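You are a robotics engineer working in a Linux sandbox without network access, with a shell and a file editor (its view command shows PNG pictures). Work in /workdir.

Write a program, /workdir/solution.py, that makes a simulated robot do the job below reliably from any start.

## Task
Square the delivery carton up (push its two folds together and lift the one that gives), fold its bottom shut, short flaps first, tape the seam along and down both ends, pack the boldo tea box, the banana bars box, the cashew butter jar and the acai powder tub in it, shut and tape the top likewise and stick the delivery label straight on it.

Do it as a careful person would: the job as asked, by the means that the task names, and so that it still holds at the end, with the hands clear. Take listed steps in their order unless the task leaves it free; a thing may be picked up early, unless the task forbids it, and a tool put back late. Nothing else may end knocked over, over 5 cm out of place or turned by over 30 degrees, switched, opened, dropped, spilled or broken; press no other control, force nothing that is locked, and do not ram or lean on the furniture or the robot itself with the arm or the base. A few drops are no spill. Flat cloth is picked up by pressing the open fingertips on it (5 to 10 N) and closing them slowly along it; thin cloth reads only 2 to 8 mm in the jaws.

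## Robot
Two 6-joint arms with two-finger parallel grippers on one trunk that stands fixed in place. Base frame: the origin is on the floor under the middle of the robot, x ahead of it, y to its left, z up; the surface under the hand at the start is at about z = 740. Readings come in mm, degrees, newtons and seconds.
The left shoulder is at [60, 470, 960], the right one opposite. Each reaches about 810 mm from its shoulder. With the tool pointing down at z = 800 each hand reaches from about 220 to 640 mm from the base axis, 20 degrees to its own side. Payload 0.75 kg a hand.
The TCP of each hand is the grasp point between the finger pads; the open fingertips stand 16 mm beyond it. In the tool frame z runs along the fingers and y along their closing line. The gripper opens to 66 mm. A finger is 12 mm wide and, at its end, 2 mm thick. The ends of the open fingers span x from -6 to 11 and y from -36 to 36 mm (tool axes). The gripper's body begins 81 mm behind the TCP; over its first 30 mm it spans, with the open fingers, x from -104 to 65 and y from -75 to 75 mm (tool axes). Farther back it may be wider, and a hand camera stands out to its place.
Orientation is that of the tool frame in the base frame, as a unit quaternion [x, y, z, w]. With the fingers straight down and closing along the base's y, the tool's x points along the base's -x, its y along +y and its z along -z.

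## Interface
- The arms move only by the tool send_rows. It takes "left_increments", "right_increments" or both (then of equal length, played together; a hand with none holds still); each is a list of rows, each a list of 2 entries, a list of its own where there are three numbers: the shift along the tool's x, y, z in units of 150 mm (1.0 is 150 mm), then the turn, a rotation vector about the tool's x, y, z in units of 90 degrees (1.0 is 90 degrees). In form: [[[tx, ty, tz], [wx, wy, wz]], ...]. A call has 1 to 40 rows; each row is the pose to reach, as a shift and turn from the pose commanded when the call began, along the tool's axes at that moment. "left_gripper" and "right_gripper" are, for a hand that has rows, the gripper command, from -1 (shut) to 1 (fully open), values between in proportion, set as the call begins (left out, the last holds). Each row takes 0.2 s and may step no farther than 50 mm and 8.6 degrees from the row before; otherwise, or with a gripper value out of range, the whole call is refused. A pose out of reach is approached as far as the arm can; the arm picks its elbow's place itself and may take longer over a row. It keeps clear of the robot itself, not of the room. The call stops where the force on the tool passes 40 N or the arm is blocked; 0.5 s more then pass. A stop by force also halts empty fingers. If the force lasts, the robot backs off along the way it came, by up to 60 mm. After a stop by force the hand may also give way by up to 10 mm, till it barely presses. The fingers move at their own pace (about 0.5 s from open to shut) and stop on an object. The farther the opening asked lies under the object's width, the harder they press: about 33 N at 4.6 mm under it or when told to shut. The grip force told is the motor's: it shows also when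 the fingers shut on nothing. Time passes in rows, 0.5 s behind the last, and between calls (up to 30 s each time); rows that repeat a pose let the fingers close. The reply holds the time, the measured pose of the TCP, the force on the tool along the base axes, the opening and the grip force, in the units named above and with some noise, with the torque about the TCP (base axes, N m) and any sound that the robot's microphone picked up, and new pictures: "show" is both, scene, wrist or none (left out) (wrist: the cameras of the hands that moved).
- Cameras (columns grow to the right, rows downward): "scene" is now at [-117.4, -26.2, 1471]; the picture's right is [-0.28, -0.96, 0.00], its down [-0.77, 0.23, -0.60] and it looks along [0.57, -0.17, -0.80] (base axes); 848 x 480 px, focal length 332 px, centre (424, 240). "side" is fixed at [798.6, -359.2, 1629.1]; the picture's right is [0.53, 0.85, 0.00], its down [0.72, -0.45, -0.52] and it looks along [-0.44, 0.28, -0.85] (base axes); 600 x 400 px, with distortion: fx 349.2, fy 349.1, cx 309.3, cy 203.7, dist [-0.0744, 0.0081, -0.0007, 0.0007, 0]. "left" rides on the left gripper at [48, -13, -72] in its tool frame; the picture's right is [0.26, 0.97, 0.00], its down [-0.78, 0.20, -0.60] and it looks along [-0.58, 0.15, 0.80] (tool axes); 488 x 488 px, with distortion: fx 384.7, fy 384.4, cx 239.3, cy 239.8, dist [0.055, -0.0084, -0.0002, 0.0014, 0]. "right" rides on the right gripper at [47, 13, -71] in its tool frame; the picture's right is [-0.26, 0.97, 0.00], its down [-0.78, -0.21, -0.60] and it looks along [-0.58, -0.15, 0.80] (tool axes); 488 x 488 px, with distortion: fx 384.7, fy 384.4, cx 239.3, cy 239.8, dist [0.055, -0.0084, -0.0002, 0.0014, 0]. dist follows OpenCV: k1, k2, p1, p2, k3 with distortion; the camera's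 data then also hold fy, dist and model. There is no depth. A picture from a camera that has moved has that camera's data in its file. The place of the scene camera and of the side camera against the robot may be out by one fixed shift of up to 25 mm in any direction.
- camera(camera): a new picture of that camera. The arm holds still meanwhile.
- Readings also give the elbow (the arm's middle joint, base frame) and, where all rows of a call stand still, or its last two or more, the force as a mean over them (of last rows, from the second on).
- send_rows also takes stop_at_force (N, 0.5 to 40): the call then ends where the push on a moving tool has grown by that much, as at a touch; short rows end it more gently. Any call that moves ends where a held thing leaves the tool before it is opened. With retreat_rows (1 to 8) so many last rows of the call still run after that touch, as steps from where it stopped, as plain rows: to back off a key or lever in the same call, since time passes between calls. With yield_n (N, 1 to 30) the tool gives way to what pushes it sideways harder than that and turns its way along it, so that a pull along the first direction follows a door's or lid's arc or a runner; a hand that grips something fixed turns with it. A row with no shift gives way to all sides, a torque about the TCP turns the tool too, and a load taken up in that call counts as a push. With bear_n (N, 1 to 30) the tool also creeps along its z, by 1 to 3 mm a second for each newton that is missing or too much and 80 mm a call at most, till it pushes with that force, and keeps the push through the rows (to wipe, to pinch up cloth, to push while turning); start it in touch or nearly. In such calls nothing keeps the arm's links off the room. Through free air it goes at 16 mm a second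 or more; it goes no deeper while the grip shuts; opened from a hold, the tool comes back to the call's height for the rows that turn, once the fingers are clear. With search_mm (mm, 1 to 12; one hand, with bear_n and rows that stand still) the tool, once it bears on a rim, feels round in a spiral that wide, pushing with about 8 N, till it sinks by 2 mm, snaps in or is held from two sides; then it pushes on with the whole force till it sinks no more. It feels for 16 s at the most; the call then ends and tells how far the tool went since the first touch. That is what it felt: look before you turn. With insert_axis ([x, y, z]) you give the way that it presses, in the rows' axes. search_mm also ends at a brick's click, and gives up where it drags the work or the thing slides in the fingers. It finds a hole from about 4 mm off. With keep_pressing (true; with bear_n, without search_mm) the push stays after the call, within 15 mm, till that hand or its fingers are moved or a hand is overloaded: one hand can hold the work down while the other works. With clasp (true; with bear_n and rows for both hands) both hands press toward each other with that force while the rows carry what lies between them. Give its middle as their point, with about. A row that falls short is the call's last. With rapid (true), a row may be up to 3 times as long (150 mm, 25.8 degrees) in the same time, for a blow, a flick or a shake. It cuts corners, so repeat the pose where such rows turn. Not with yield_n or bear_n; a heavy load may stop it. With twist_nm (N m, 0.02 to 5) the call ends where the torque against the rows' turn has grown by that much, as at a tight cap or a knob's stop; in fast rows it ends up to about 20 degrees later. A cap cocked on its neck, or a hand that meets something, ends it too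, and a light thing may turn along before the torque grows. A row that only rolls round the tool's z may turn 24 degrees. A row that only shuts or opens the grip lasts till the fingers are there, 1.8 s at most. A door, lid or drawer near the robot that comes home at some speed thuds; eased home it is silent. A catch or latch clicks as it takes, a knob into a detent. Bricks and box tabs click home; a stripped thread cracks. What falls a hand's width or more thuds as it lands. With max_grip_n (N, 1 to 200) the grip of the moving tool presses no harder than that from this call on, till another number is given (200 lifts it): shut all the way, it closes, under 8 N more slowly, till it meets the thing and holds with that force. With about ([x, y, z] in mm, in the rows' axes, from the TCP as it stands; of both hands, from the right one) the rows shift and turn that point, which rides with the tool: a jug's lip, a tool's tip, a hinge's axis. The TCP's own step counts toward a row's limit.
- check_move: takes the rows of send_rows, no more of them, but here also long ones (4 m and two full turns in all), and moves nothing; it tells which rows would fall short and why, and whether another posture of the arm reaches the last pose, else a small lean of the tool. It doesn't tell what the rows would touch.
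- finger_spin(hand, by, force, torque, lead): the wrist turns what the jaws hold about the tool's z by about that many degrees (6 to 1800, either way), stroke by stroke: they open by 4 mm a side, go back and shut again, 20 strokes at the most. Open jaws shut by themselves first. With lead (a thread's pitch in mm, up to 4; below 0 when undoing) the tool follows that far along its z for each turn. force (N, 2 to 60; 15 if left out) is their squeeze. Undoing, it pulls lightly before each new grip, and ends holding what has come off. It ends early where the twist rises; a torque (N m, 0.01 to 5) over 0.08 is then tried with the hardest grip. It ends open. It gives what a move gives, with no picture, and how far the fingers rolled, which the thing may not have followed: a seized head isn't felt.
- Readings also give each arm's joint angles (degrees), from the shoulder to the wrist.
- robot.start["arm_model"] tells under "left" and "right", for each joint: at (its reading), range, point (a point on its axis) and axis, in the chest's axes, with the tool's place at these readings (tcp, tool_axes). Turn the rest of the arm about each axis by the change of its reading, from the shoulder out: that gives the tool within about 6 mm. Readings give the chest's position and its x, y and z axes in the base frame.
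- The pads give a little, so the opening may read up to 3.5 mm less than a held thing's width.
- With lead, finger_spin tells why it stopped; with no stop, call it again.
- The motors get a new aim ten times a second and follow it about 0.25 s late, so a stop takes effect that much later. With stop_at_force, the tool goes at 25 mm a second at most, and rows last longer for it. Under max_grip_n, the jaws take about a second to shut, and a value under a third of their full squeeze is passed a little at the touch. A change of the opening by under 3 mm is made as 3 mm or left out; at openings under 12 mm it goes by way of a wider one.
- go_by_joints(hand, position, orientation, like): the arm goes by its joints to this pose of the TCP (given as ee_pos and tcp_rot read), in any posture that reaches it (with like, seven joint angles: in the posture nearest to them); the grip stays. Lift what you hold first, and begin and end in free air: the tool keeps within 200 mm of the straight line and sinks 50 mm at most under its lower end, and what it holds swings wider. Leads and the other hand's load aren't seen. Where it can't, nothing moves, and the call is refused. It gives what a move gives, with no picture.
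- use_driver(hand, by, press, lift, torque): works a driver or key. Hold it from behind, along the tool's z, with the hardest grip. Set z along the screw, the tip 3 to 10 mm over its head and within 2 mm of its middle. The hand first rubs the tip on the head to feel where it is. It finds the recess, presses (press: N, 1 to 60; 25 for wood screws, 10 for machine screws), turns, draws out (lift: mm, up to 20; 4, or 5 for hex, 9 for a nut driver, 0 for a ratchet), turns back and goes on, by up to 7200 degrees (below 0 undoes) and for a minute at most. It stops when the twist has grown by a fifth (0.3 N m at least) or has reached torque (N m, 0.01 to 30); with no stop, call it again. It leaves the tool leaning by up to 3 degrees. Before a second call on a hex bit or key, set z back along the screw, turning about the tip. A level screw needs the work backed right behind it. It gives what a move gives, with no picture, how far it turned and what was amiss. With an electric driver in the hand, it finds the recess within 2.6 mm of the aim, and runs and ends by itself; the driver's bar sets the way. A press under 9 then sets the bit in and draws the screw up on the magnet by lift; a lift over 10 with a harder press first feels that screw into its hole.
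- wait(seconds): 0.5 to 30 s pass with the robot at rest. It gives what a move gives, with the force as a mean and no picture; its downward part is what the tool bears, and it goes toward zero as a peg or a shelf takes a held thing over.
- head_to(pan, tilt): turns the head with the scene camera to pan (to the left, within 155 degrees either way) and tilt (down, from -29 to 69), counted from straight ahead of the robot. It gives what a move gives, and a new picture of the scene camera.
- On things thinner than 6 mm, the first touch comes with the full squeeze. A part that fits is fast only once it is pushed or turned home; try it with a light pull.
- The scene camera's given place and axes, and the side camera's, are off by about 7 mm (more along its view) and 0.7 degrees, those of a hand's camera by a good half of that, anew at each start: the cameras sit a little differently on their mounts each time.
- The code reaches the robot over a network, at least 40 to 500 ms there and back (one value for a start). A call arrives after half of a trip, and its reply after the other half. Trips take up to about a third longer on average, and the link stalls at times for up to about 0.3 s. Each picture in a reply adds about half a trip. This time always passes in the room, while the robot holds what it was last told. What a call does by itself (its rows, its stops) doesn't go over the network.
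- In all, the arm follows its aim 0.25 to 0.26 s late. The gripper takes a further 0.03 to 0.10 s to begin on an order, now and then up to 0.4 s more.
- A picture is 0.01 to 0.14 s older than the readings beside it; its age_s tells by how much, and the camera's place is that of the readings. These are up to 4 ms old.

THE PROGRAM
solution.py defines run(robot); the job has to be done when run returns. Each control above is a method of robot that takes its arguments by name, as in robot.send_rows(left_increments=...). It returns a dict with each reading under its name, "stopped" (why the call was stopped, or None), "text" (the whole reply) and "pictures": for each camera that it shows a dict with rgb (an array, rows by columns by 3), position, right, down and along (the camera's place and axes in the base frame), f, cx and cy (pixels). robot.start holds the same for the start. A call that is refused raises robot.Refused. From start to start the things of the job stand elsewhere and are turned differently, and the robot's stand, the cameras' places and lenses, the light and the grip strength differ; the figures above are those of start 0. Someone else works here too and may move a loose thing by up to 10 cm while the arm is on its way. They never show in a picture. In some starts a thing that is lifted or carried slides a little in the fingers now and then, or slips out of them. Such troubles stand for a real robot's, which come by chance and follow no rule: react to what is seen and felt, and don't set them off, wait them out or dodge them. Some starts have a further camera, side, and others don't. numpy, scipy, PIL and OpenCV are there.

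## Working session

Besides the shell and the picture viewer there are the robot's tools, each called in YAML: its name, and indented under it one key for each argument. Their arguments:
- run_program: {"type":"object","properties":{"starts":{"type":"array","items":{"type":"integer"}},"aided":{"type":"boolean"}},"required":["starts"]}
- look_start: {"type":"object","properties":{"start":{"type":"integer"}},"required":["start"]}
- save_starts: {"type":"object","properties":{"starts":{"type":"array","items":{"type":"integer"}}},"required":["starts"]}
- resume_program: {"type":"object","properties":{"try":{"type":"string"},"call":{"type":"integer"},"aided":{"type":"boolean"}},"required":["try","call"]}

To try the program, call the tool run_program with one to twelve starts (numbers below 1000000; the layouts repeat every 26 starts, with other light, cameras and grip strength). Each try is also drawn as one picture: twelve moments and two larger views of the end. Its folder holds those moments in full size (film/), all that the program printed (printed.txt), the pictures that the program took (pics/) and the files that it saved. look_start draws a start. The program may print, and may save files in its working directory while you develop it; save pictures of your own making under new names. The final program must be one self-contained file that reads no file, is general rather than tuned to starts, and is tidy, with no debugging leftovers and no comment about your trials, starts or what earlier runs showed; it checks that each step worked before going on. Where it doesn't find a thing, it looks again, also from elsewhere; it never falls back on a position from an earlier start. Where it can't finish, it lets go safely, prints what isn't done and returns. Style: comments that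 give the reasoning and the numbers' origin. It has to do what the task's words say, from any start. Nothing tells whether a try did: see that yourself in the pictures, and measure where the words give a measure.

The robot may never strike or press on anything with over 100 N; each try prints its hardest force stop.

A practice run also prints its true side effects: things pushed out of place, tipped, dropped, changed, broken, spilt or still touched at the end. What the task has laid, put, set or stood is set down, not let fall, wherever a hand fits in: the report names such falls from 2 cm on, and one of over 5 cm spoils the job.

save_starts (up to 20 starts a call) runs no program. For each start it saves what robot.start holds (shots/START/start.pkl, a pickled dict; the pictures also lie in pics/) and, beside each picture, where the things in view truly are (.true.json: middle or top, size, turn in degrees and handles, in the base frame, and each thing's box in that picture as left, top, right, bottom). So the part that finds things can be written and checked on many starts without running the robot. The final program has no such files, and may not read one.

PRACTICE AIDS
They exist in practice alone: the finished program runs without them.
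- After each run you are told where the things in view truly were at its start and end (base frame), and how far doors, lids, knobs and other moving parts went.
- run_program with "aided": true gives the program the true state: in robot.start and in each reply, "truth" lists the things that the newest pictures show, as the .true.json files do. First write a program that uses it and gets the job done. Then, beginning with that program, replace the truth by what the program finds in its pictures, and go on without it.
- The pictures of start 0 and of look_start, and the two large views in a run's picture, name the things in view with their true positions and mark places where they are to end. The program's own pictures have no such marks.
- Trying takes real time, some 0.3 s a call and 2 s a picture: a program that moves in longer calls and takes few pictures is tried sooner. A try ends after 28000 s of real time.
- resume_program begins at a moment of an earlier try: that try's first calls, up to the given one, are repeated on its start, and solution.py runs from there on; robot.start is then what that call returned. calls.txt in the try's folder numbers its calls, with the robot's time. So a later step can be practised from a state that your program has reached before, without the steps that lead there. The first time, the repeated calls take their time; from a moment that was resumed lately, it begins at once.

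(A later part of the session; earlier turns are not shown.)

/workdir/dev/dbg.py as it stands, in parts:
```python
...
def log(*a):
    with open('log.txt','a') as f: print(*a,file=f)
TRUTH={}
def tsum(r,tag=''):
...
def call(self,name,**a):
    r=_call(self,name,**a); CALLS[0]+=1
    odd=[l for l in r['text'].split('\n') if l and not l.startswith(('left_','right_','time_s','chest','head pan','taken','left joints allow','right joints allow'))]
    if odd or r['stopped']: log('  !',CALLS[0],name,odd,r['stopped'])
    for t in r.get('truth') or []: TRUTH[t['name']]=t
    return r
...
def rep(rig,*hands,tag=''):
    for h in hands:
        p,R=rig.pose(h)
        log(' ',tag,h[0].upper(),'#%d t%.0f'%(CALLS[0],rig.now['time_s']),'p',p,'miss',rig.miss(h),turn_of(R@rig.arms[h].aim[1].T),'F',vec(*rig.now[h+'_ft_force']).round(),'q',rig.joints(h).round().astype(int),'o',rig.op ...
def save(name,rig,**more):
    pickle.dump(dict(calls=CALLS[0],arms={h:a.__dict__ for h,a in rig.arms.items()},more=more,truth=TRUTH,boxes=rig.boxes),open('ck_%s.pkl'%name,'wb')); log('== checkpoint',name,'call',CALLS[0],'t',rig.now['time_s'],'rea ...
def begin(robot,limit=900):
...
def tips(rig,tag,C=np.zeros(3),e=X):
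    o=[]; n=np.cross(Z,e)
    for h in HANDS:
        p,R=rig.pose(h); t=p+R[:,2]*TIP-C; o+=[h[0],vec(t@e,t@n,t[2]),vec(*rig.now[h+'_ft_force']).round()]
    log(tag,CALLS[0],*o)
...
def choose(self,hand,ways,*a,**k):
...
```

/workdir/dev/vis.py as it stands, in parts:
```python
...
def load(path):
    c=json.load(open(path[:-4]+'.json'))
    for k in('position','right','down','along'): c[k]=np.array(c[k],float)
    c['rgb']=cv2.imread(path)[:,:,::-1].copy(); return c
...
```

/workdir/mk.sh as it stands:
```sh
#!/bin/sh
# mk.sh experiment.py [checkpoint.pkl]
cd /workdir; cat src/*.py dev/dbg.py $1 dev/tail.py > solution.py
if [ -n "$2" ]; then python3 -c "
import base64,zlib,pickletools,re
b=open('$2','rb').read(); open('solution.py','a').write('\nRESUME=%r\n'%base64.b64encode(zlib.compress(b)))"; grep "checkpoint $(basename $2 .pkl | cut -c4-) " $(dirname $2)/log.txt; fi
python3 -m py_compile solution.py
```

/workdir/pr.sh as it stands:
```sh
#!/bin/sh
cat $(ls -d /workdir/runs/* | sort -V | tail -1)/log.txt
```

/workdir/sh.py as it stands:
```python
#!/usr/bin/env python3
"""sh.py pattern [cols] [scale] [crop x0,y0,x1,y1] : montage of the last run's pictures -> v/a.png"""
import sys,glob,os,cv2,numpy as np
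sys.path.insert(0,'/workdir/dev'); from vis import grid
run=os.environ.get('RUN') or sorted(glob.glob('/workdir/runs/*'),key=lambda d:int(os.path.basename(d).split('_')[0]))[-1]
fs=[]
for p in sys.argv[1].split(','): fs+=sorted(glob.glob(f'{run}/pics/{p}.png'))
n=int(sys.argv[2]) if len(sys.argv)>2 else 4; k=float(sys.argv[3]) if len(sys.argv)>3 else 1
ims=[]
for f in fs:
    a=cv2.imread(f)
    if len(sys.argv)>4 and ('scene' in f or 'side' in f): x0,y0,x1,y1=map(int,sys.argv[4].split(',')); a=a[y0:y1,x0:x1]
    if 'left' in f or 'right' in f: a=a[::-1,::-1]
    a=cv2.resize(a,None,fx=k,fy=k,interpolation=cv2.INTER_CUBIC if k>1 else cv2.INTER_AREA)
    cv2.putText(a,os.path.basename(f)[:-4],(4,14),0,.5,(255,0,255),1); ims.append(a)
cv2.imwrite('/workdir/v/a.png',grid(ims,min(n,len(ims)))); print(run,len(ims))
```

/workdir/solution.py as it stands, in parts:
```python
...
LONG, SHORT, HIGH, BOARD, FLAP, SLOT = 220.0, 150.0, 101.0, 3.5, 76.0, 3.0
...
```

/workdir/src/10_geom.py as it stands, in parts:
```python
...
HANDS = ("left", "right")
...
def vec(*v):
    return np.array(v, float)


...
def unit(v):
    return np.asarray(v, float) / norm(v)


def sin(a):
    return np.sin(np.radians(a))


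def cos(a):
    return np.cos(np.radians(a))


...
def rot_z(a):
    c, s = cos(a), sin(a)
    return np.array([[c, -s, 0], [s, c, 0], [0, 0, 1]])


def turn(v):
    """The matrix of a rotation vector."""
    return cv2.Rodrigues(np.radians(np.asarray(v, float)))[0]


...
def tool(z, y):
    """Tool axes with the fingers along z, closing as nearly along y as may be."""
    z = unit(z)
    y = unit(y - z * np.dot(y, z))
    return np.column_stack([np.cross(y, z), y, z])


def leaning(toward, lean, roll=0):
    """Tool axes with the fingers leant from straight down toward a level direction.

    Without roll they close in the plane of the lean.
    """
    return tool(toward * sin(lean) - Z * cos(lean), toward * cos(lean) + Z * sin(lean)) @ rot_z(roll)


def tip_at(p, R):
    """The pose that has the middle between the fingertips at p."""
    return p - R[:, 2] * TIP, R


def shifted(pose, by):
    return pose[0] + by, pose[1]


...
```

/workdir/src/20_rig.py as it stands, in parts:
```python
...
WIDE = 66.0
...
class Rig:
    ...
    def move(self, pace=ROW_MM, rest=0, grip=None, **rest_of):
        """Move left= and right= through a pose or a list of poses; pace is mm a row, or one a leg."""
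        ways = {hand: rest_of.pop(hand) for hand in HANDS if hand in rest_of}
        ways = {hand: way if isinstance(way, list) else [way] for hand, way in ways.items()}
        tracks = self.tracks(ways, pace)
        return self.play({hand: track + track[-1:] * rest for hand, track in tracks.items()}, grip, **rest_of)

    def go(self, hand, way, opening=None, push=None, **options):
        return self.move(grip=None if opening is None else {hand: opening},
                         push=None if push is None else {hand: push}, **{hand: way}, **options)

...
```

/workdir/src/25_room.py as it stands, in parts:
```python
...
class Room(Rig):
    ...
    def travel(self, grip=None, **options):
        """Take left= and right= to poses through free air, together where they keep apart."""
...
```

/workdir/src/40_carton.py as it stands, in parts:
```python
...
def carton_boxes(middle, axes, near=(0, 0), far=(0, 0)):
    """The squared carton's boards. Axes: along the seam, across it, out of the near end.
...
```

View /workdir/start0/pics/000_scene.png

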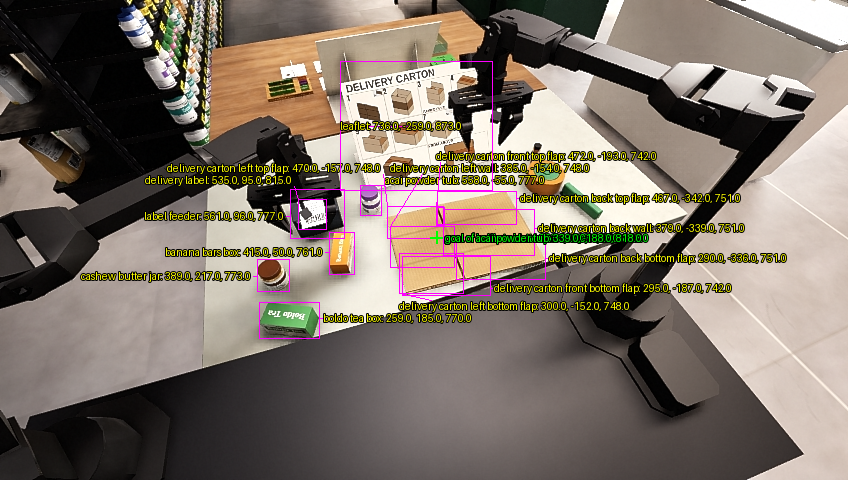

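View /workdir/start0/pics/000_side.png

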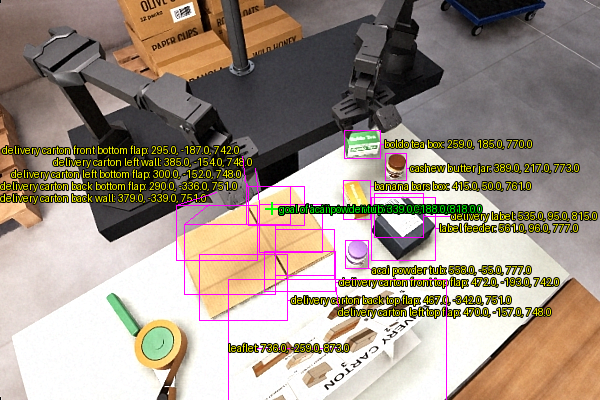

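```bash
cd /workdir && ./pr.sh; cat dev/tail.py; cat dev/e12.py; ls runs/028_start0 runs/028_start0/pics; python3 -c "
import json
for t in json.load(open('shots/0/pics/000_scene.true.json'))['things']: print(t)
" 2>/dev/null || ls shots/0/pics
```

```text
   R #10 t19 p [ 343.  -237.1  767.9] miss [ 1.  -2.1 -0.1] [-0.4 -0.1  0.1] F [ 7.  6. -5.] q [ 40  26 117   0  38  40] o 66.0
  TRUE  in[335, -184, 818] y-92 W=2 B:l0,r?,f0,b0 T:l0,r?,f0,b0 
touch 13 l [-113.2    0.5    0.3] [-4.  7.  5.] r [242.    1.1  25.9] [ 3. -2.  0.]
  TRUE  in[334, -186, 819] y-93 C[379, -188, 742] y-93 tilt0 W=17 B:l0,r0,f0,b0 T:l0,r?,f0,b0 
V 17 l [-110.4   -2.5   -0.3] [-2.  7.  5.] r [ 99.8   0.5 156. ] [-7. -6.  8.]
  TRUE  in[333, -190, 818] y-92 C[378, -192, 742] y-92 tilt0 W=85 B:l0,r0,f0,b0 T:l0,r?,f0,b0 
  TRUE  in[333, -190, 818] y-92 C[378, -192, 742] y-92 tilt0 W=85 B:l0,r0,f0,b0 T:l0,r?,f0,b0 
  ! 20 send_rows ['stops so far: 1, the hardest at 42 N', 'stopped in row 13 (right hand): the force on the tool passed its limit at 42 N (the readings are from after the stop); the commanded pose is now the measured one'] stopped in row 13 (right hand): the force on the tool passed its limit at 42 N (the readings are from after the stop); the commanded pose is now the measured one
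<run_path>.Trouble: a move was stopped: stopped in row 13 (right hand): the force on the tool passed its limit at 42 N (the readings are from after the stop); the commanded pose is now the measured one
  File "solution.py", line 672, in run
  File "solution.py", line 331, in go
  File "solution.py", line 328, in move
  File "solution.py", line 293, in play
  File "solution.py", line 265, in lose_track

END calls 20 real 93

_run=run
def run(robot):
    try: _run(robot)
    except Exception: log(''.join(traceback.format_exc().splitlines(True)[-1:]+[l for l in traceback.format_exc().splitlines(True) if "File" in l][-5:]))
    log('END calls',CALLS[0],'real',round(time.time()-T0))
def run(robot):
    rig,m=begin(robot)
    rig.boxes['gun']=gun_boxes(*GUN0); true_room(rig)
    t=TRUTH['banana bars box']; D=tool(-Z,rot_z(t['yaw'])@Y); g=vec(*t['centre'])+Z*5; d=vec(428,300,g[2])
    rig.travel(left=(g+Z*50,D),show='scene'); t=TRUTH['banana bars box']; D=tool(-Z,rot_z(t['yaw'])@Y); g=vec(*t['centre'])+Z*5
    rig.go('left',[(g+Z*50,D),(g,D)]); rig.grip(left=0,force=24,rows=6); rig.go('left',[(g+Z*100,D),(d+Z*100,D),(d,D)],pace=30); rig.grip(left=66); rig.go('left',(d+Z*120,D),show='scene'); t['centre']=d-5*Z; true_room(rig)
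    a=vec(*TRUTH['delivery carton left wall']['pivot']); b=vec(*TRUTH['delivery carton back wall']['pivot']); e=unit((b-a)*[1,1,0]); C=a-e*40; C[2]=740; n=np.cross(Z,e)
    A=np.column_stack([e,n,Z]); rig.boxes['carton']=[(C+75*e+6*Z,A,vec(185,126,6))]
    P=lambda s,z:C+e*s+Z*z
    save('parked',rig)
    def F(a,lean,ds=0,dz=0):
        y=-e*cos(lean)+Z*sin(lean)
        return tip_at(P(111+150*cos(a)+ds,2.8+150*sin(a)+dz)+26*y,leaning(-e,lean))
    L=rig.choose('left',[[tip_at(P(s,z),leaning(rot_z(y)@e,44,r)) for s,z in((-125,40),(-120,1),(-112,1))] for y in(0,10,20,30,-10) for r in(0,180)],0,('table','carton'))
    RL=L[0][1]
    rig.travel(left=L[0],right=F(2,42,15,35),grip=dict(left=0,right=50))
    rig.move(left=L[1:3],right=[F(2,42,7),F(2,42)],pace=[15,4]); tips(rig,'touch',C,e)
    rig.move(left=[L[2]]*4,right=[F(a,42) for a in(2,2,6,16)],pace=6,push=dict(left=e*28,right=-e*28),show='scene'); tsum(rig.now)
    if TRUTH['delivery carton left wall']['now']<10 and not DRY: return
    for As,f in((((30,40),(45,36)),14),(((60,30),(80,20)),6)):
        u=-e*cos(As[1][0]*.4)-Z*sin(As[1][0]*.4)
        rig.move(left=[L[2]]*len(As),right=[F(*a) for a in As],pace=18,push=dict(left=e*f,right=u*f))
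    rig.go('right',F(85,0,0,2),pace=8,push=-8*Z,show='scene'); tips(rig,'V',C,e); tsum(rig.now)
    rig.go('left',tip_at(P(-140,40),RL))
    rig.boxes['carton']=carton_boxes(P(0,78.5),np.column_stack([e,Z,-n]))
    rig.travel(left=tip_at(P(-290,200),RL),show='scene'); tsum(rig.now)
    if TRUTH['delivery carton left wall']['now']<70 and not DRY: return
    V=lambda a,ds=0:F(a,-5,ds,7)
    for way in([V(100),V(120),V(135)],[V(150,20)],[V(160,40)],[V(168,50)]):
        rig.go('right',way,pace=15,push=-6*Z,show='scene'); tips(rig,'',C,e); tsum(rig.now)
    rig.go('right',[V(150,30),V(130,10),V(110),V(90),shifted(V(90),30*Z)],pace=20,show='scene'); tsum(rig.now)
    save('square',rig,C=C,e=e)
runs/028_start0:
calls.txt
film
film.png
log.txt
pics
printed.txt
solution.py

runs/028_start0/pics:
011_scene.json
011_scene.png
014_scene.json
014_scene.png
017_scene.json
017_scene.png
020_scene.json
020_scene.png
022_scene.json
022_scene.png
023_scene.json
023_scene.png
{'name': 'boldo tea box', 'centre': [259.0, 185.0, 770.0], 'size': [100.0, 50.0, 60.0], 'yaw': 67.0, 'tilt': 0, 'foot_top_z': [740.0, 800.0], 'box': [259, 302, 319, 338]}
{'name': 'delivery carton inside', 'top': [339.0, -188.0, 818.0], 'size': [208.0, 138.0], 'yaw': -92.0}
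{'name': 'banana bars box', 'centre': [415.0, 50.0, 761.0], 'size': [100.0, 45.0, 42.0], 'yaw': -15.0, 'tilt': 0, 'foot_top_z': [740.0, 782.0], 'box': [329, 232, 354, 274]}
{'name': 'cashew butter jar', 'centre': [389.0, 217.0, 773.0], 'size': [54.0, 54.0, 66.0], 'yaw': 52.0, 'tilt': 0, 'foot_top_z': [740.0, 806.0], 'box': [257, 259, 289, 291]}
{'name': 'acai powder tub', 'centre': [558.0, -55.0, 777.0], 'size': [52.0, 52.0, 75.0], 'yaw': 93.0, 'tilt': 0, 'foot_top_z': [740.0, 815.0], 'box': [360, 185, 381, 215]}
{'name': 'delivery label', 'centre': [535.0, 95.0, 815.0], 'size': [76.0, 114.0, 0.0], 'yaw': -87.0, 'tilt': 0, 'foot_top_z': [814.0, 816.0], 'box': [298, 199, 326, 229]}
{'name': 'label feeder', 'centre': [561.0, 96.0, 777.0], 'size': [120.0, 118.0, 75.0], 'yaw': -87.0, 'tilt': 0, 'foot_top_z': [740.0, 815.0], 'box': [290, 189, 344, 238]}
{'name': 'delivery carton back wall', 'centre': [379.0, -339.0, 751.0], 'moves': 'turns', 'axis': [-1.0, 0.03, 0.0], 'pivot': [375.0, -449.0, 749.0], 'now': 178.0, 'shut_open': [90.0, 0.0], 'box': [443, 209, 534, 255]}
{'name': 'delivery carton back top flap', 'centre': [467.0, -342.0, 751.0], 'handles': [[497.0, -343.0, 751.0]], 'moves': 'turns', 'axis': [0.03, 1.0, 0.0], 'pivot': [429.0, -341.0, 751.0], 'now': 0.0, 'shut_open': [90.0, 0.0], 'box': [437, 191, 516, 224]}
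{'name': 'delivery carton back bottom flap', 'centre': [290.0, -336.0, 751.0], 'handles': [[259.0, -371.0, 751.0]], 'moves': 'turns', 'axis': [-0.03, -1.0, 0.0], 'pivot': [328.0, -338.0, 751.0], 'now': 0.0, 'shut_open': [90.0, 0.0], 'box': [456, 237, 545, 279]}
{'name': 'delivery carton left bottom flap', 'centre': [300.0, -152.0, 748.0], 'handles': [[269.0, -175.0, 749.0]], 'moves': 'turns', 'axis': [-0.03, -1.0, 0.03], 'pivot': [338.0, -153.0, 748.0], 'now': 0.0, 'shut_open': [90.0, 0.0], 'box': [399, 253, 463, 293]}
{'name': 'delivery carton left wall', 'centre': [385.0, -154.0, 748.0], 'moves': 'turns', 'axis': [-1.0, 0.03, 0.0], 'pivot': [382.0, -229.0, 749.0], 'now': 2.0, 'shut_open': [90.0, 0.0], 'box': [390, 226, 454, 267]}
{'name': 'delivery carton front top flap', 'centre': [472.0, -193.0, 742.0], 'handles': [[502.0, -194.0, 742.0]], 'moves': 'turns', 'axis': [-0.03, -1.0, 0.0], 'pivot': [434.0, -191.0, 742.0], 'now': 0.0, 'shut_open': [90.0, 0.0], 'box': [436, 207, 444, 225]}
{'name': 'delivery carton front bottom flap', 'centre': [295.0, -187.0, 742.0], 'handles': [[266.0, -150.0, 742.0]], 'moves': 'turns', 'axis': [0.03, 1.0, 0.0], 'pivot': [333.0, -188.0, 742.0], 'now': 0.0, 'shut_open': [90.0, 0.0], 'box': [402, 256, 490, 295]}
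{'name': 'delivery carton left top flap', 'centre': [470.0, -157.0, 748.0], 'handles': [[500.0, -158.0, 748.0]], 'moves': 'turns', 'axis': [0.03, 1.0, -0.03], 'pivot': [432.0, -156.0, 748.0], 'now': 0.0, 'shut_open': [90.0, 0.0], 'box': [387, 206, 443, 238]}
{'name': 'leaflet', 'centre': [736.0, -259.0, 873.0], 'size': [420.0, 193.0, 265.0], 'yaw': -87.0, 'tilt': 0, 'foot_top_z': [740.0, 1005.0], 'box': [340, 61, 492, 190]}
```

```bash
cd /workdir
cat > dev/e14.py <<'EOF'
def clasp_turn(rig,path,k,half,offset,rolls,back=(35,35),force=15):
    ways={}
    for hand,wide in zip(HANDS,back):
        side=np.sign((path[0][1]@k)[1])*(1 if hand=='left' else -1)
        options=[]
        for tilt in(0.6,0.35,0):
            for roll in rolls:
                way=[]
                for m,A in path:
                    K=A@k*side; y=A@turn(k*roll)@Z
                    way.append(tip_at(m+A@offset+K*half,tool(-K-tilt*(Z-y*y[2]),y)))
                options.append([shifted(way[0],path[0][1]@k*side*wide)]+way+[shifted(way[-1],K*30)])
        ways[hand]=rig.choose(hand,options,WIDE,('carton',)+HANDS)
    return ways
def run(robot):
    rig,m=begin(robot)
    a=vec(*TRUTH['delivery carton left wall']['pivot']); b=vec(*TRUTH['delivery carton back wall']['pivot']); e=unit((b-a)*[1,1,0]); C=a-e*40; C[2]=740; n=np.cross(Z,e)
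    A=np.column_stack([e,n,Z]); rig.boxes['carton']=[(C+75*e+6*Z,A,vec(185,126,6))]
    P=lambda s,z:C+e*s+Z*z
    def F(a,lean,ds=0,dz=0):
        y=-e*cos(lean)+Z*sin(lean)
        return tip_at(P(111+150*cos(a)+ds,2.8+150*sin(a)+dz)+26*y,leaning(-e,lean))
    L=rig.choose('left',[[tip_at(P(s,z),leaning(rot_z(y)@e,44,r)) for s,z in((-125,40),(-120,1),(-112,1))] for y in(0,10,20,30,-10) for r in(0,180)],0,('table','carton'))
    RL=L[0][1]
    rig.travel(left=L[0],right=F(2,42,15,35),grip=dict(left=0,right=50))
    rig.move(left=L[1:3],right=[F(2,42,7),F(2,42)],pace=[15,4]); tips(rig,'touch',C,e)
    rig.move(left=[L[2]]*4,right=[F(a,42) for a in(2,2,6,16)],pace=6,push=dict(left=e*28,right=-e*28),show='scene'); tsum(rig.now)
    if TRUTH['delivery carton left wall']['now']<10 and not DRY: return
    for As,f in((((30,40),(45,36)),14),(((60,30),(80,20)),6)):
        u=-e*cos(As[1][0]*.4)-Z*sin(As[1][0]*.4)
        rig.move(left=[L[2]]*len(As),right=[F(*a) for a in As],pace=18,push=dict(left=e*f,right=u*f))
    rig.go('right',F(85,0,0,2),pace=8,push=-8*Z)
    rig.go('left',tip_at(P(-140,40),RL))
    A=np.column_stack([e,Z,-n]); M=P(0,78.5); rig.boxes['carton']=carton_boxes(M,A)
    rig.travel(left=tip_at(P(-260,200),RL)); save('held',rig,C=C,e=e)
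    V=lambda a,ds=0:F(a,-5,ds,7)
    for hold in(0,30,30):
        rig.go('right',[V(a) for a in (90,100,115,128)],pace=18,push=-5*Z,show='scene'); tips(rig,'over',C,e); tsum(rig.now)
        if hold: rig.call('wait',seconds=hold)
        rig.go('right',[V(115),V(100),V(85),V(70),V(55)],pace=20,show='scene'); tsum(rig.now,hold)
        rig.go('right',[V(70),V(85)])
    rig.go('right',[V(70),V(55),shifted(V(55),40*e+40*Z)],pace=20,show='scene'); tsum(rig.now)
    save('square',rig,C=C,e=e)
    path=[(M,A)]+[(P(0,170),turn(-e*t)@A) for t in(0,30,60,90)]; path.append((P(0,128),path[-1][1])); log(path[-1][1])
    W=clasp_turn(rig,path,X,113.5,np.zeros(3),(45,135,225,315),(30,65))
    rig.travel(left=W['left'][0],right=W['right'][0],grip=dict(left=66,right=66))
    rig.move(left=W['left'][1],right=W['right'][1],pace=15); push=dict(left=e*15,right=-e*15)
    rig.move(left=W['left'][1],right=W['right'][1],push=push,rest=1,show='scene'); tips(rig,'clasp',C,e); tsum(rig.now)
    rig.move(left=W['left'][2:-2],right=W['right'][2:-2],push=push,pace=25,show='scene'); tips(rig,'turned',C,e); tsum(rig.now)
    rig.move(left=W['left'][-2],right=W['right'][-2],push=push,pace=12); tips(rig,'down',C,e)
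    rig.move(left=W['left'][-1],right=W['right'][-1],pace=8,show='scene'); tsum(rig.now)
    rig.boxes['carton']=carton_boxes(*path[-1]); save('flipped',rig,carton=path[-1])
EOF
./mk.sh dev/e14.py runs/027_start0/ck_parked.pkl && time ./dry.py
```

```text
== checkpoint parked call 8 t 14.5 real 30
  chose left [9] of 10 gap 11 [47. 52. 70. 55. 43. -2.]
== checkpoint held call 16 t 16.0 real 0
== checkpoint square call 28 t 99.0 real 0
[[-0.  1. -0.]
 [-1. -0.  0.]
 [ 0.  0.  1.]]
  chose left [0] of 12 gap 21 [ 49.  45. 102. 143.  45. -28.]
  chose right [2] of 12 gap 29 [-20.  34. 136.  85.  75. -37.]
== checkpoint flipped call 34 t 115.0 real 1
END calls 34 real 1

real	0m1.372s
user	0m1.337s
sys	0m0.116s
```

resume_program:
  try: "027_start0"
  call: 8
  aided: true

```text
start 0: the program ran to its end; ended at 127 s after 26 calls; force stops 0; side effects: none; picture: runs/029_start0/film.png
truly, at the start (base frame, mm): boldo tea box middle [259.0, 185.0, 770.0], turned 67.0 degrees; delivery carton inside top [339.0, -188.0, 818.0], turned -92.0 degrees; banana bars box middle [415.0, 50.0, 761.0], turned -15.0 degrees; cashew butter jar middle [389.0, 217.0, 773.0], turned 52.0 degrees; acai powder tub middle [558.0, -55.0, 777.0], turned 93.0 degrees; delivery label middle [535.0, 95.0, 815.0], turned -87.0 degrees; label feeder middle [561.0, 96.0, 777.0], turned -87.0 degrees; delivery carton back wall middle [379.0, -339.0, 751.0], turned to 178.0 degrees (shut 90.0, open 0.0); delivery carton back top flap middle [467.0, -342.0, 751.0], turned to 0.0 degrees (shut 90.0, open 0.0); delivery carton back bottom flap middle [290.0, -336.0, 751.0], turned to 0.0 degrees (shut 90.0, open 0.0); delivery carton left bottom flap middle [300.0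, -152.0, 748.0], turned to 0.0 degrees (shut 90.0, open 0.0); delivery carton left wall middle [385.0, -154.0, 748.0], turned to 2.0 degrees (shut 90.0, open 0.0); delivery carton front top flap middle [472.0, -193.0, 742.0], turned to 0.0 degrees (shut 90.0, open 0.0); delivery carton front bottom flap middle [295.0, -187.0, 742.0], turned to 0.0 degrees (shut 90.0, open 0.0); delivery carton left top flap middle [470.0, -157.0, 748.0], turned to 0.0 degrees (shut 90.0, open 0.0); leaflet middle [736.0, -259.0, 873.0], turned -87.0 degrees
truly, at the end (base frame, mm): delivery carton middle [390.0, -53.0, 742.0], turned -86.0 degrees; boldo tea box middle [259.0, 185.0, 770.0], turned 67.0 degrees; delivery carton inside top [345.0, -56.0, 818.0], turned -86.0 degrees; banana bars box middle [428.0, 299.0, 761.0], turned -15.0 degrees; cashew butter jar middle [389.0, 217.0, 773.0], turned 52.0 degrees; acai powder tub middle [558.0, -55.0, 777.0], turned 93.0 degrees; delivery label middle [535.0, 95.0, 815.0], turned -87.0 degrees; delivery carton left wall middle [386.0, 1.0, 793.0], turned to 39.9 degrees (shut 90.0, open 0.0); delivery carton left top flap middle [471.0, 6.0, 793.0], turned to 0.0 degrees (shut 90.0, open 0.0); delivery carton left bottom flap middle [302.0, -5.0, 793.0], turned to -0.0 degrees (shut 90.0, open 0.0); delivery carton back wall middle [397.0, -168.0, 842.0], turned to 140.1 degrees (shut 90.0, open 0.0); delivery carton right wall middle [400.0, -221.0, 790.0], turned to 39.9 degrees (shut 90.0, open 0.0); delivery carton front top flap middle [478.0, -47.0, 742.0], turned to 0.7 degrees (shut 90.0, open 0.0); delivery carton back top flap middle [486.0, -162.0, 842.0], turned to 0.2 degrees (shut 90.0, open 0.0); delivery carton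 right bottom flap middle [316.0, -227.0, 790.0], turned to 0.1 degrees (shut 90.0, open 0.0); delivery carton front bottom flap middle [301.0, -59.0, 742.0], turned to 0.2 degrees (shut 90.0, open 0.0)
truly, parts that move: delivery carton back wall turns from 90 (shut) to 0 (open) degrees: 178 at the start, 51.2 to 178 on the way, 140.1 at the end; delivery carton back top flap turns from 90 (shut) to 0 (open) degrees: 0 at the start, 0 to 0.2 on the way, 0.2 at the end; delivery carton back bottom flap turns from 90 (shut) to 0 (open) degrees: 0 at the start, 0 to 0.1 on the way, 0.1 at the end; delivery carton left bottom flap turns from 90 (shut) to 0 (open) degrees: 0 at the start, 0 to 0 on the way, -0 at the end; delivery carton left wall turns from 90 (shut) to 0 (open) degrees: 2 at the start, 2 to 128.8 on the way, 39.9 at the end; delivery carton front top flap turns from 90 (shut) to 0 (open) degrees: 0 at the start, 0 to 0.7 on the way, 0.7 at the end; delivery carton front bottom flap turns from 90 (shut) to 0 (open) degrees: 0 at the start, 0 to 0.2 on the way, 0.2 at the end; delivery carton left top flap turns from 90 (shut) to 0 (open) degrees: 0 at the start, 0 to 0 on the way, 0 at the end
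```

```bash
cd /workdir && ./pr.sh; ./sh.py '*scene' 5 1 300,100,600,360
```

```text
touch 10 l [-112.9    0.8    1.3] [-8.  9.  5.] r [241.7  -0.2  25.9] [ 4. -2. -1.]
  TRUE  in[339, -187, 819] y-93 W=17 B:l0,r0,f0,b0 T:l0,r?,f0,b0 
== checkpoint held call 16 t 29.6 real 46
over 17 l [-261.8    1.4  201.4] [ 9. -8. -3.] r [ -8.   -0.8 125.4] [-6. -5.  4.]
  TRUE  in[338, -192, 818] y-92 C[383, -193, 742] y-92 tilt0 W=128 B:l?,r0,f0,b0 T:l?,r0,f0,b0 
  TRUE 0 in[337, -193, 818] y-92 C[382, -194, 742] y-92 tilt0 W=54 B:l?,r0,f0,b0 T:l0,r?,f0,b0 
over 20 l [-261.8    1.4  201.4] [ 9. -7. -3.] r [ -5.   -0.4 124. ] [-6. -8.  2.]
  TRUE  in[340, -171, 818] y-91 C[384, -172, 742] y-91 tilt0 W=50 B:l0,r0,f0,b0 T:l0,r?,f0,b0 
  TRUE 30 in[340, -171, 818] y-91 C[384, -172, 742] y-91 tilt0 W=49 B:l?,r0,f0,b0 T:l0,r?,f0,b0 
over 24 l [-261.8    1.3  201.4] [ 9. -6. -3.] r [ -5.1  -1.1 123. ] [-7. -8.  2.]
  TRUE  in[340, -169, 818] y-91 C[385, -170, 742] y-91 tilt0 W=49 B:l0,r0,f0,b0 T:l0,r?,f0,b0 
  TRUE 30 in[340, -169, 818] y-91 C[385, -170, 742] y-91 tilt0 W=49 B:l?,r0,f0,b0 T:l0,r?,f0,b0 
  TRUE  in[340, -169, 818] y-91 C[385, -170, 742] y-91 tilt0 W=49 B:l0,r0,f?,b0 T:l0,r?,f?,b0 
== checkpoint square call 28 t 111.0 real 226
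[[-0.  1. -0.]
 [-1. -0.  0.]
 [ 0.  0.  1.]]
clasp 31 l [-115.7    3.8   81.8] [-4. 18.  7.] r [119.    6.6  81. ] [  5. -12.  -6.]
  TRUE  in[351, -186, 818] y-88 C[395, -185, 742] y-88 tilt0 W=84 B:l0,r0,f0,b0 T:l0,r?,f0,b0 
turned 32 l [-99.3 -20.1 173.5] [-8.  8.  3.] r [100.8  -6.  171.5] [-8.  0.  2.]
  TRUE  in[341, -116, 818] y-87 C[385, -113, 742] y-87 tilt0 W=64 B:l0,r0,f0,b0 T:l0,r?,f0,b0 
down 33 l [-97.6 -19.3 133.7] [-8.  6.  5.] r [102.   -6.2 129.7] [-7.  0.  4.]
  TRUE  in[345, -56, 818] y-86 C[390, -53, 742] y-86 tilt0 W=39 B:l0,r0,f0,b0 T:l0,r?,f0,b0 
== checkpoint flipped call 34 t 126.5 real 264
END calls 34 real 264
/workdir/runs/029_start0 12
```

View /workdir/v/a.png

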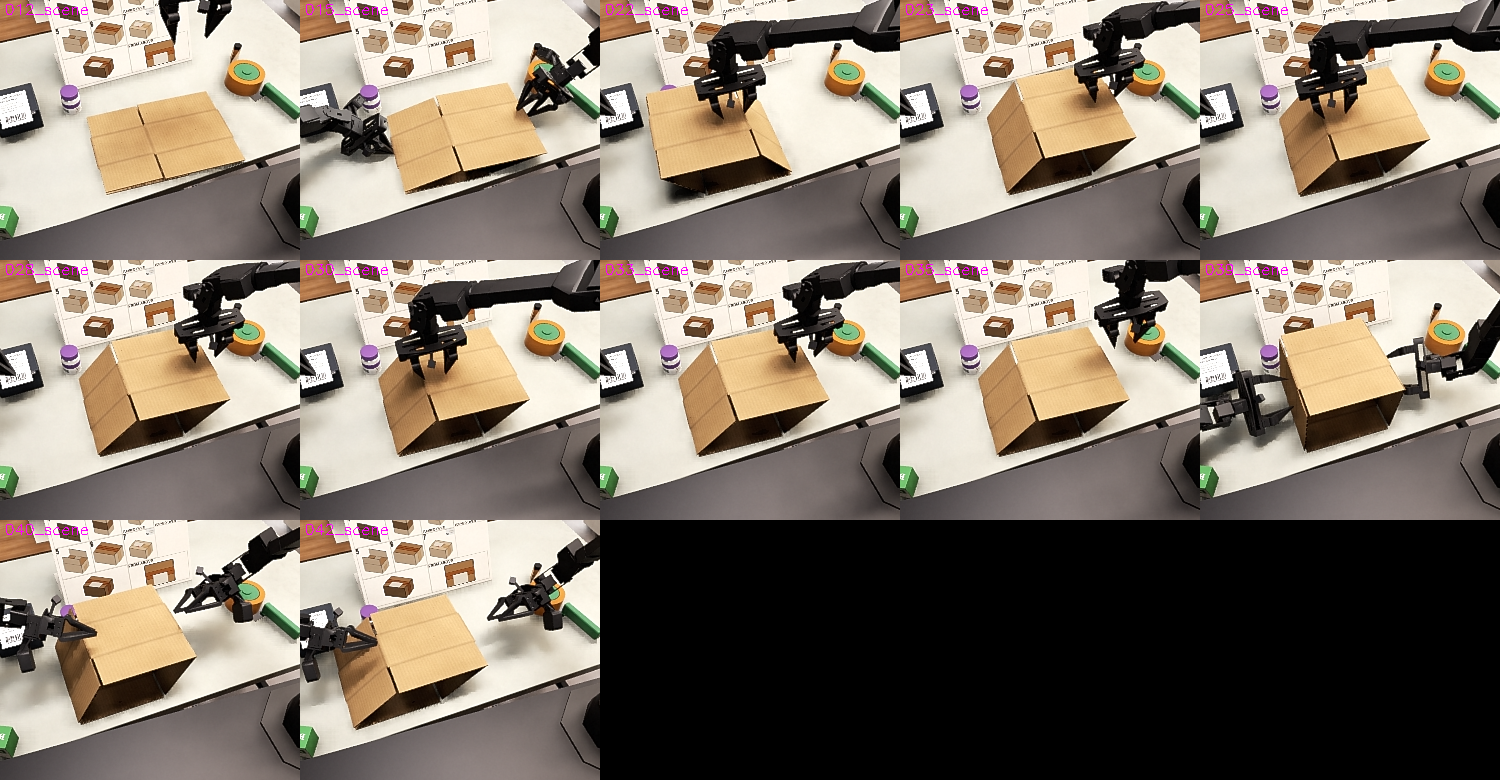

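```bash
cd /workdir && python3 - <<'EOF'
s=open('dev/e14.py').read()
open('dev/clasp.py','w').write(s[:s.index('def run')])
EOF
cat dev/clasp.py > dev/e15.py; cat >> dev/e15.py <<'EOF'
def run(robot):
    rig,m=begin(robot); C,e=m['C'],m['e']; n=np.cross(Z,e)
    P=lambda s,z:C+e*s+Z*z
    def F(a,lean,ds=0,dz=0):
        y=-e*cos(lean)+Z*sin(lean)
        return tip_at(P(111+150*cos(a)+ds,2.8+150*sin(a)+dz)+26*y,leaning(-e,lean))
    A=np.column_stack([e,Z,-n]); M=P(0,78.5)
    V=lambda a,ds=0:F(a,-5,ds,7)
    rig.go('right',[V(a) for a in (90,100,115,130)],pace=18,push=-5*Z,show='scene'); tsum(rig.now)
    rig.call('wait',seconds=20)
    rig.go('right',[V(115),V(100),V(85),V(70),V(55),shifted(V(55),40*e+40*Z)],pace=20,show='scene'); tsum(rig.now)
    path=[(M,A)]+[(P(0,170),turn(-e*t)@A) for t in(0,30,60,90)]; path.append((P(0,128),path[-1][1]))
    W=clasp_turn(rig,path,X,113.5,np.zeros(3),(45,135,225,315),(30,75))
    rig.travel(left=W['left'][0],right=W['right'][0],grip=dict(left=66,right=66))
    save('square',rig,C=C,e=e)
    l,r=W['left'][1],W['right'][1]
    rig.move(left=l,right=r,pace=15,show='scene');  tips(rig,'clasp',C,e); tsum(rig.now)
    for f in(10,20,30):
        push=dict(left=e*f,right=-e*f)
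        rig.move(left=l,right=r,push=push,rest=1,show='scene'); tips(rig,f,C,e); tsum(rig.now)
    rep(rig,*HANDS)
    for z in(10,20,35,60):
        rig.move(left=shifted(l,z*Z),right=shifted(r,z*Z),push=push,pace=10,show='scene'); tips(rig,z,C,e); tsum(rig.now)
    rep(rig,*HANDS)
EOF
./mk.sh dev/e15.py runs/029_start0/ck_held.pkl && ./dry.py
```

```text
== checkpoint held call 16 t 29.6 real 46
  chose left [0] of 12 gap 21 [ 49.  45. 102. 143.  45. -28.]
  chose right [2] of 12 gap 29 [-22.  34. 135.  83.  75. -37.]
== checkpoint square call 20 t 30.800000000000004 real 0
END calls 28 real 0
```

resume_program:
  try: "029_start0"
  call: 16
  aided: true

```text
start 0: the program ran to its end; ended at 70 s after 12 calls; force stops 0; side effects: ord carton right is still touched; ord carton back is still touched; ord carton left is still touched; ord carton right bottom is still touched; picture: runs/030_start0/film.png
truly, at the start (base frame, mm): boldo tea box middle [259.0, 185.0, 770.0], turned 67.0 degrees; delivery carton inside top [339.0, -188.0, 818.0], turned -92.0 degrees; banana bars box middle [415.0, 50.0, 761.0], turned -15.0 degrees; cashew butter jar middle [389.0, 217.0, 773.0], turned 52.0 degrees; acai powder tub middle [558.0, -55.0, 777.0], turned 93.0 degrees; delivery label middle [535.0, 95.0, 815.0], turned -87.0 degrees; label feeder middle [561.0, 96.0, 777.0], turned -87.0 degrees; delivery carton back wall middle [379.0, -339.0, 751.0], turned to 178.0 degrees (shut 90.0, open 0.0); delivery carton back top flap middle [467.0, -342.0, 751.0], turned to 0.0 degrees (shut 90.0, open 0.0); delivery carton back bottom flap middle [290.0, -336.0, 751.0], turned to 0.0 degrees (shut 90.0, open 0.0); delivery carton left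 bottom flap middle [300.0, -152.0, 748.0], turned to 0.0 degrees (shut 90.0, open 0.0); delivery carton left wall middle [385.0, -154.0, 748.0], turned to 2.0 degrees (shut 90.0, open 0.0); delivery carton front top flap middle [472.0, -193.0, 742.0], turned to 0.0 degrees (shut 90.0, open 0.0); delivery carton front bottom flap middle [295.0, -187.0, 742.0], turned to 0.0 degrees (shut 90.0, open 0.0); delivery carton left top flap middle [470.0, -157.0, 748.0], turned to 0.0 degrees (shut 90.0, open 0.0); leaflet middle [736.0, -259.0, 873.0], turned -87.0 degrees
truly, at the end (base frame, mm): delivery carton middle [340.0, -114.0, 795.0], turned -79.0 degrees; boldo tea box middle [259.0, 185.0, 770.0], turned 67.0 degrees; delivery carton inside top [318.0, -104.0, 880.0], turned -79.0 degrees; banana bars box middle [428.0, 299.0, 761.0], turned -15.0 degrees; cashew butter jar middle [389.0, 217.0, 773.0], turned 52.0 degrees; acai powder tub middle [560.0, -46.0, 777.0], turned 90.0 degrees; delivery label middle [535.0, 95.0, 815.0], turned -87.0 degrees; delivery carton right wall middle [381.0, -279.0, 856.0], turned to 28.2 degrees (shut 90.0, open 0.0); delivery carton right bottom flap middle [301.0, -289.0, 881.0], turned to 1.1 degrees (shut 90.0, open 0.0); delivery carton back wall middle [383.0, -227.0, 886.0], turned to 151.8 degrees (shut 90.0, open 0.0); delivery carton left wall middle [342.0, -62.0, 825.0], turned to 28.2 degrees (shut 90.0, open 0.0); delivery carton back bottom flap middle [299.0, -239.0, 911.0], turned to -0.0 degrees (shut 90.0, open 0.0); delivery carton left bottom flap middle [261.0, -74.0, 849.0], turned to 0.0 degrees (shut 90.0, open 0.0); delivery carton front bottom flap middle [256.0, -125.0, 820.0], turned to 0.0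 degrees (shut 90.0, open 0.0); delivery carton left top flap middle [422.0, -51.0, 800.0], turned to 0.2 degrees (shut 90.0, open 0.0); delivery carton back top flap middle [468.0, -215.0, 860.0], turned to -0.0 degrees (shut 90.0, open 0.0)
truly, parts that move: delivery carton back wall turns from 90 (shut) to 0 (open) degrees: 178 at the start, 48.9 to 178 on the way, 151.8 at the end; delivery carton back top flap turns from 90 (shut) to 0 (open) degrees: 0 at the start, 0 to 0 on the way, -0 at the end; delivery carton back bottom flap turns from 90 (shut) to 0 (open) degrees: 0 at the start, 0 to 0 on the way, -0 at the end; delivery carton left bottom flap turns from 90 (shut) to 0 (open) degrees: 0 at the start, 0 to 0 on the way, 0 at the end; delivery carton left wall turns from 90 (shut) to 0 (open) degrees: 2 at the start, 2 to 131.1 on the way, 28.2 at the end; delivery carton front top flap turns from 90 (shut) to 0 (open) degrees: 0 at the start, 0 to 0.2 on the way, 0.2 at the end; delivery carton front bottom flap turns from 90 (shut) to 0 (open) degrees: 0 at the start, 0 to 0 on the way, 0 at the end; delivery carton left top flap turns from 90 (shut) to 0 (open) degrees: 0 at the start, 0 to 0.2 on the way, 0.2 at the end
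```

```bash
cd /workdir && ./pr.sh; ./sh.py '*scene' 5 1 300,100,600,360
```

```text
  TRUE  in[339, -191, 818] y-92 C[384, -192, 742] y-92 tilt0 W=130 B:l?,r0,f0,b0 T:l?,r0,f0,b0 
  TRUE  in[337, -194, 818] y-91 C[381, -196, 742] y-91 tilt0 W=57 B:l0,r0,f?,b0 T:l0,r?,f?,b0 
== checkpoint square call 20 t 60.2 real 113
clasp 21 l [-124.7   13.8   78. ] [-6. 16.  8.] r [127.5   9.5  79.8] [  2. -10.  -3.]
  TRUE  in[332, -130, 819] y-80 C[376, -123, 742] y-80 tilt0 W=39 B:l0,r0,f0,b0 T:l0,r?,f0,b0 
10 22 l [-124.1   14.5   78.5] [-4. 17.  8.] r [126.    8.7  79.1] [  4. -16.  -6.]
  TRUE  in[333, -130, 819] y-81 C[377, -122, 742] y-81 tilt0 W=39 B:l0,r0,f0,b0 T:l0,r?,f0,b0 
20 23 l [-123.2   14.4   80.6] [-4. 22.  8.] r [124.3   7.3  79.1] [  2. -20.  -5.]
  TRUE  in[333, -128, 819] y-81 C[377, -121, 742] y-81 tilt0 W=39 B:l0,r0,f0,b0 T:l0,r?,f0,b0 
30 24 l [-121.9   14.1   82.4] [-0. 22.  7.] r [120.9   5.   80.6] [  2. -22.  -4.]
  TRUE  in[333, -123, 820] y-82 C[377, -118, 744] y-82 tilt1 W=36 B:l0,r0,f0,b0 T:l0,r?,f0,b0 
   L #24 t65 p [396.9 -52.8 826.6] miss [13.9  7.9  3.7] [-0.6 -0.6  1.5] F [-0. 22.  7.] q [ 50  47  96 145  42 -27] o 65.3
   R #24 t65 p [ 379.1 -324.4  825. ] miss [ 4.3 -7.4  2.1] [-0.6 -2.  -1.1] F [  2. -22.  -4.] q [ -8  34 139 100  73 -42] o 66.0
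10 25 l [-82.5 -45.3 103.5] [ 6. -7. -8.] r [ 90.2 -18.2  88.5] [  4.   0. -10.]
  TRUE  in[298, -106, 843] y-76 C[338, -106, 764] y-76 tilt8 W=23 B:l0,r1,f0,b0 T:l0,r?,f0,b0 
20 26 l [-83.3 -44.4 113. ] [ 6. -8. -7.] r [ 89.5 -18.4  99.1] [  6.  -1. -11.]
  TRUE  in[302, -105, 851] y-77 C[338, -107, 770] y-77 tilt10 W=23 B:l0,r1,f0,b0 T:l0,r?,f0,b0 
35 27 l [-82.6 -45.  127.1] [ 6. -8. -7.] r [ 88.8 -19.3 114.9] [  5.   1. -10.]
  TRUE  in[306, -104, 862] y-77 C[338, -109, 779] y-77 tilt13 W=25 B:l0,r1,f0,b0 T:l0,r?,f0,b0 
60 28 l [-83.3 -45.3 151.1] [ 6. -9. -8.] r [ 89.4 -18.5 139.6] [  6.  -1. -10.]
  TRUE  in[317, -104, 880] y-79 C[340, -114, 795] y-79 tilt19 W=28 B:l0,r1,f0,b0 T:l0,r?,f0,b0 
   L #28 t70 p [338.1 -89.  895. ] miss [-44.9 -28.3  12.1] [-1.9 -0.8 -5.4] F [ 6. -9. -8.] q [ 56  38  97 140  38 -20] o 66.0
   R #28 t70 p [ 358.3 -292.8  883.8] miss [-16.4  24.2   0.9] [0.7 0.1 5. ] F [  6.  -1. -10.] q [ -2  20 142  96  72 -28] o 66.0
END calls 28 real 144
/workdir/runs/030_start0 10
```

View /workdir/v/a.png

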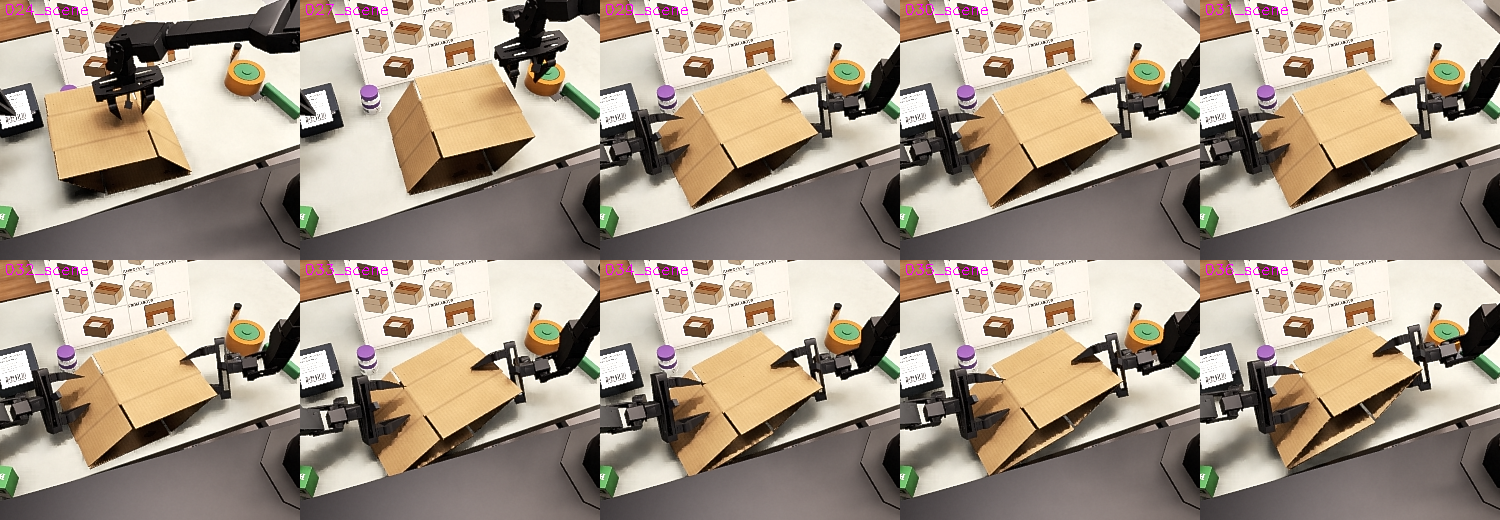

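```bash
cd /workdir
cat > dev/e16.py <<'EOF'
def tuck(rig,hand,C,e,upto=125,r=38):
    n=np.cross(Z,e); side=-1 if hand=='left' else 1; out=e*side
    H=C+out*110-n*47+Z*80
    def at(a,off=0):
        d=-n*cos(a)-out*sin(a); f=out*cos(a)-n*sin(a)
        return H+d*r+f*(BOARD+2+off)
    ways=[]
    for lean in(65,55,72):
        for roll in(90,-90):
            R=lambda az:leaning(-out*cos(az)+n*sin(az),lean,roll)
            ways.append([tip_at(at(0,25),R(10))]+[tip_at(at(a),R(az)) for a,az in((0,10),(30,15),(60,22),(90,35),(110,48),(upto,58))])
            ways[-1].append(shifted(ways[-1][-1],-ways[-1][-1][1][:,2]*[1,1,0]*70)); ways[-1].append(tip_at(H-n*80+out*40,R(40)))
    w=rig.choose(hand,ways,0,('carton',))
    rig.travel(**{hand:w[0]},grip={hand:0})
    rig.go(hand,w[1:5],pace=10,show='scene'); rep(rig,hand); tsum(rig.now)
    rig.go(hand,w[5:7],pace=8,show='scene'); rep(rig,hand); tsum(rig.now)
    return w[7:]
def run(robot):
    rig,m=begin(robot); C,e=m['C'],m['e']; n=np.cross(Z,e); C=C+e*4
    P=lambda s,z:C+e*s+Z*z
    def F(a,lean,ds=0,dz=0):
        y=-e*cos(lean)+Z*sin(lean)
        return tip_at(P(107+150*cos(a)+ds,2.8+150*sin(a)+dz)+26*y,leaning(-e,lean))
    V=lambda a,ds=0:F(a,-5,ds,7)
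    rig.go('right',[V(a) for a in (90,100,115,130,115,100,90)],pace=18,push=-8*Z,show='scene'); tsum(rig.now)
    w=tuck(rig,'left',C,e)
    rig.go('right',[V(86),shifted(V(86),40*Z)],pace=15,show='scene'); tsum(rig.now)
    rig.go('left',w,pace=15,show='scene'); tsum(rig.now)
    save('one',rig,C=C,e=e)
    C=vec(*TRUTH['delivery carton']['centre']); C[2]=740; e=rot_z(TRUTH['delivery carton']['yaw'])@X; n=np.cross(Z,e)
    rig.boxes['carton']=carton_boxes(P(0,78.5),np.column_stack([e,Z,-n]))
    w=rig.choose('left',[[tip_at(P(-100,z),leaning(e,l,r)) for z in(190,159)] for l in(20,30,40) for r in(90,-90)],66,('carton',))
    rig.travel(left=w[0],grip=dict(left=66)); rig.go('left',w[1],pace=10,push=-10*Z,show='scene'); tsum(rig.now)
    w2=tuck(rig,'right',C,e)
    rig.go('right',w2,pace=15); rig.go('left',w[0],show='scene'); tsum(rig.now)
    save('two',rig,C=C,e=e)
EOF
python3 - <<'EOF'
s=open('/workdir/dry.py').read()
print('delivery carton' in s)
EOF
./mk.sh dev/e16.py runs/029_start0/ck_held.pkl && sed -i "s/^def run(robot):\$/def run(robot):/" solution.py && python3 - <<'EOF'
import re
s=open('/workdir/dev/dbg.py').read()
s+='''
def true_front():
    """middle of the front wall's inner face, and axes (toward its right end, inward, toward the bottom)"""
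    T=TRUTH; b,t=T['delivery carton front bottom flap'],T['delivery carton front top flap']
    e=-unit(b['axis']); C=vec(*b['pivot'])+np.cross(Z,e)*50.5; C[2]=740
    return C,unit(e*[1,1,0])
'''
open('/workdir/dev/dbg.py','w').write(s)
s=open('/workdir/dev/e16.py').read()
s=s.replace("C=vec(*TRUTH['delivery carton']['centre']); C[2]=740; e=rot_z(TRUTH['delivery carton']['yaw'])@X;","C,e=true_front();")
open('/workdir/dev/e16.py','w').write(s)
EOF
./mk.sh dev/e16.py runs/029_start0/ck_held.pkl; ./dry.py
```

```text
False
== checkpoint held call 16 t 29.6 real 46
== checkpoint held call 16 t 29.6 real 46
  gaps [-inf -inf -inf -inf -inf -inf]
[array([ 56.6,  37. , 110.3, 140.1,  37. ,  22.5]), array([ 58.7,  39.2, 105. , 140.3,  33.9,  24.3]), array([ 62. ,  40.6, 101.8, 152. ,  29.6,  18.4]), array([ 64.7,  42.4,  97.6, 169.2,  25.3,   7.6]), array([  68.7,   44.6,   92.7, -152.9,   24.2,  -19.9]), array([  72.3,   47.2,   86.8, -120.1,   29.9,  -43.4]), array([  74.4,   50. ,   80.7, -102.3,   37.1,  -54.8]), array([  79.7,   43.7,   94.8, -106.5,   42.7,  -44.6]), array([  77.3,   34.4,  116.6, -142.7,   40. ,  -18.9])]
sol.Trouble: the left hand has no room or reach for its next move
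  File "solution.py", line 689, in run
  File "solution.py", line 675, in run
  File "solution.py", line 662, in tuck
  File "solution.py", line 628, in choose
  File "solution.py", line 442, in choose

END calls 17 real 0
```

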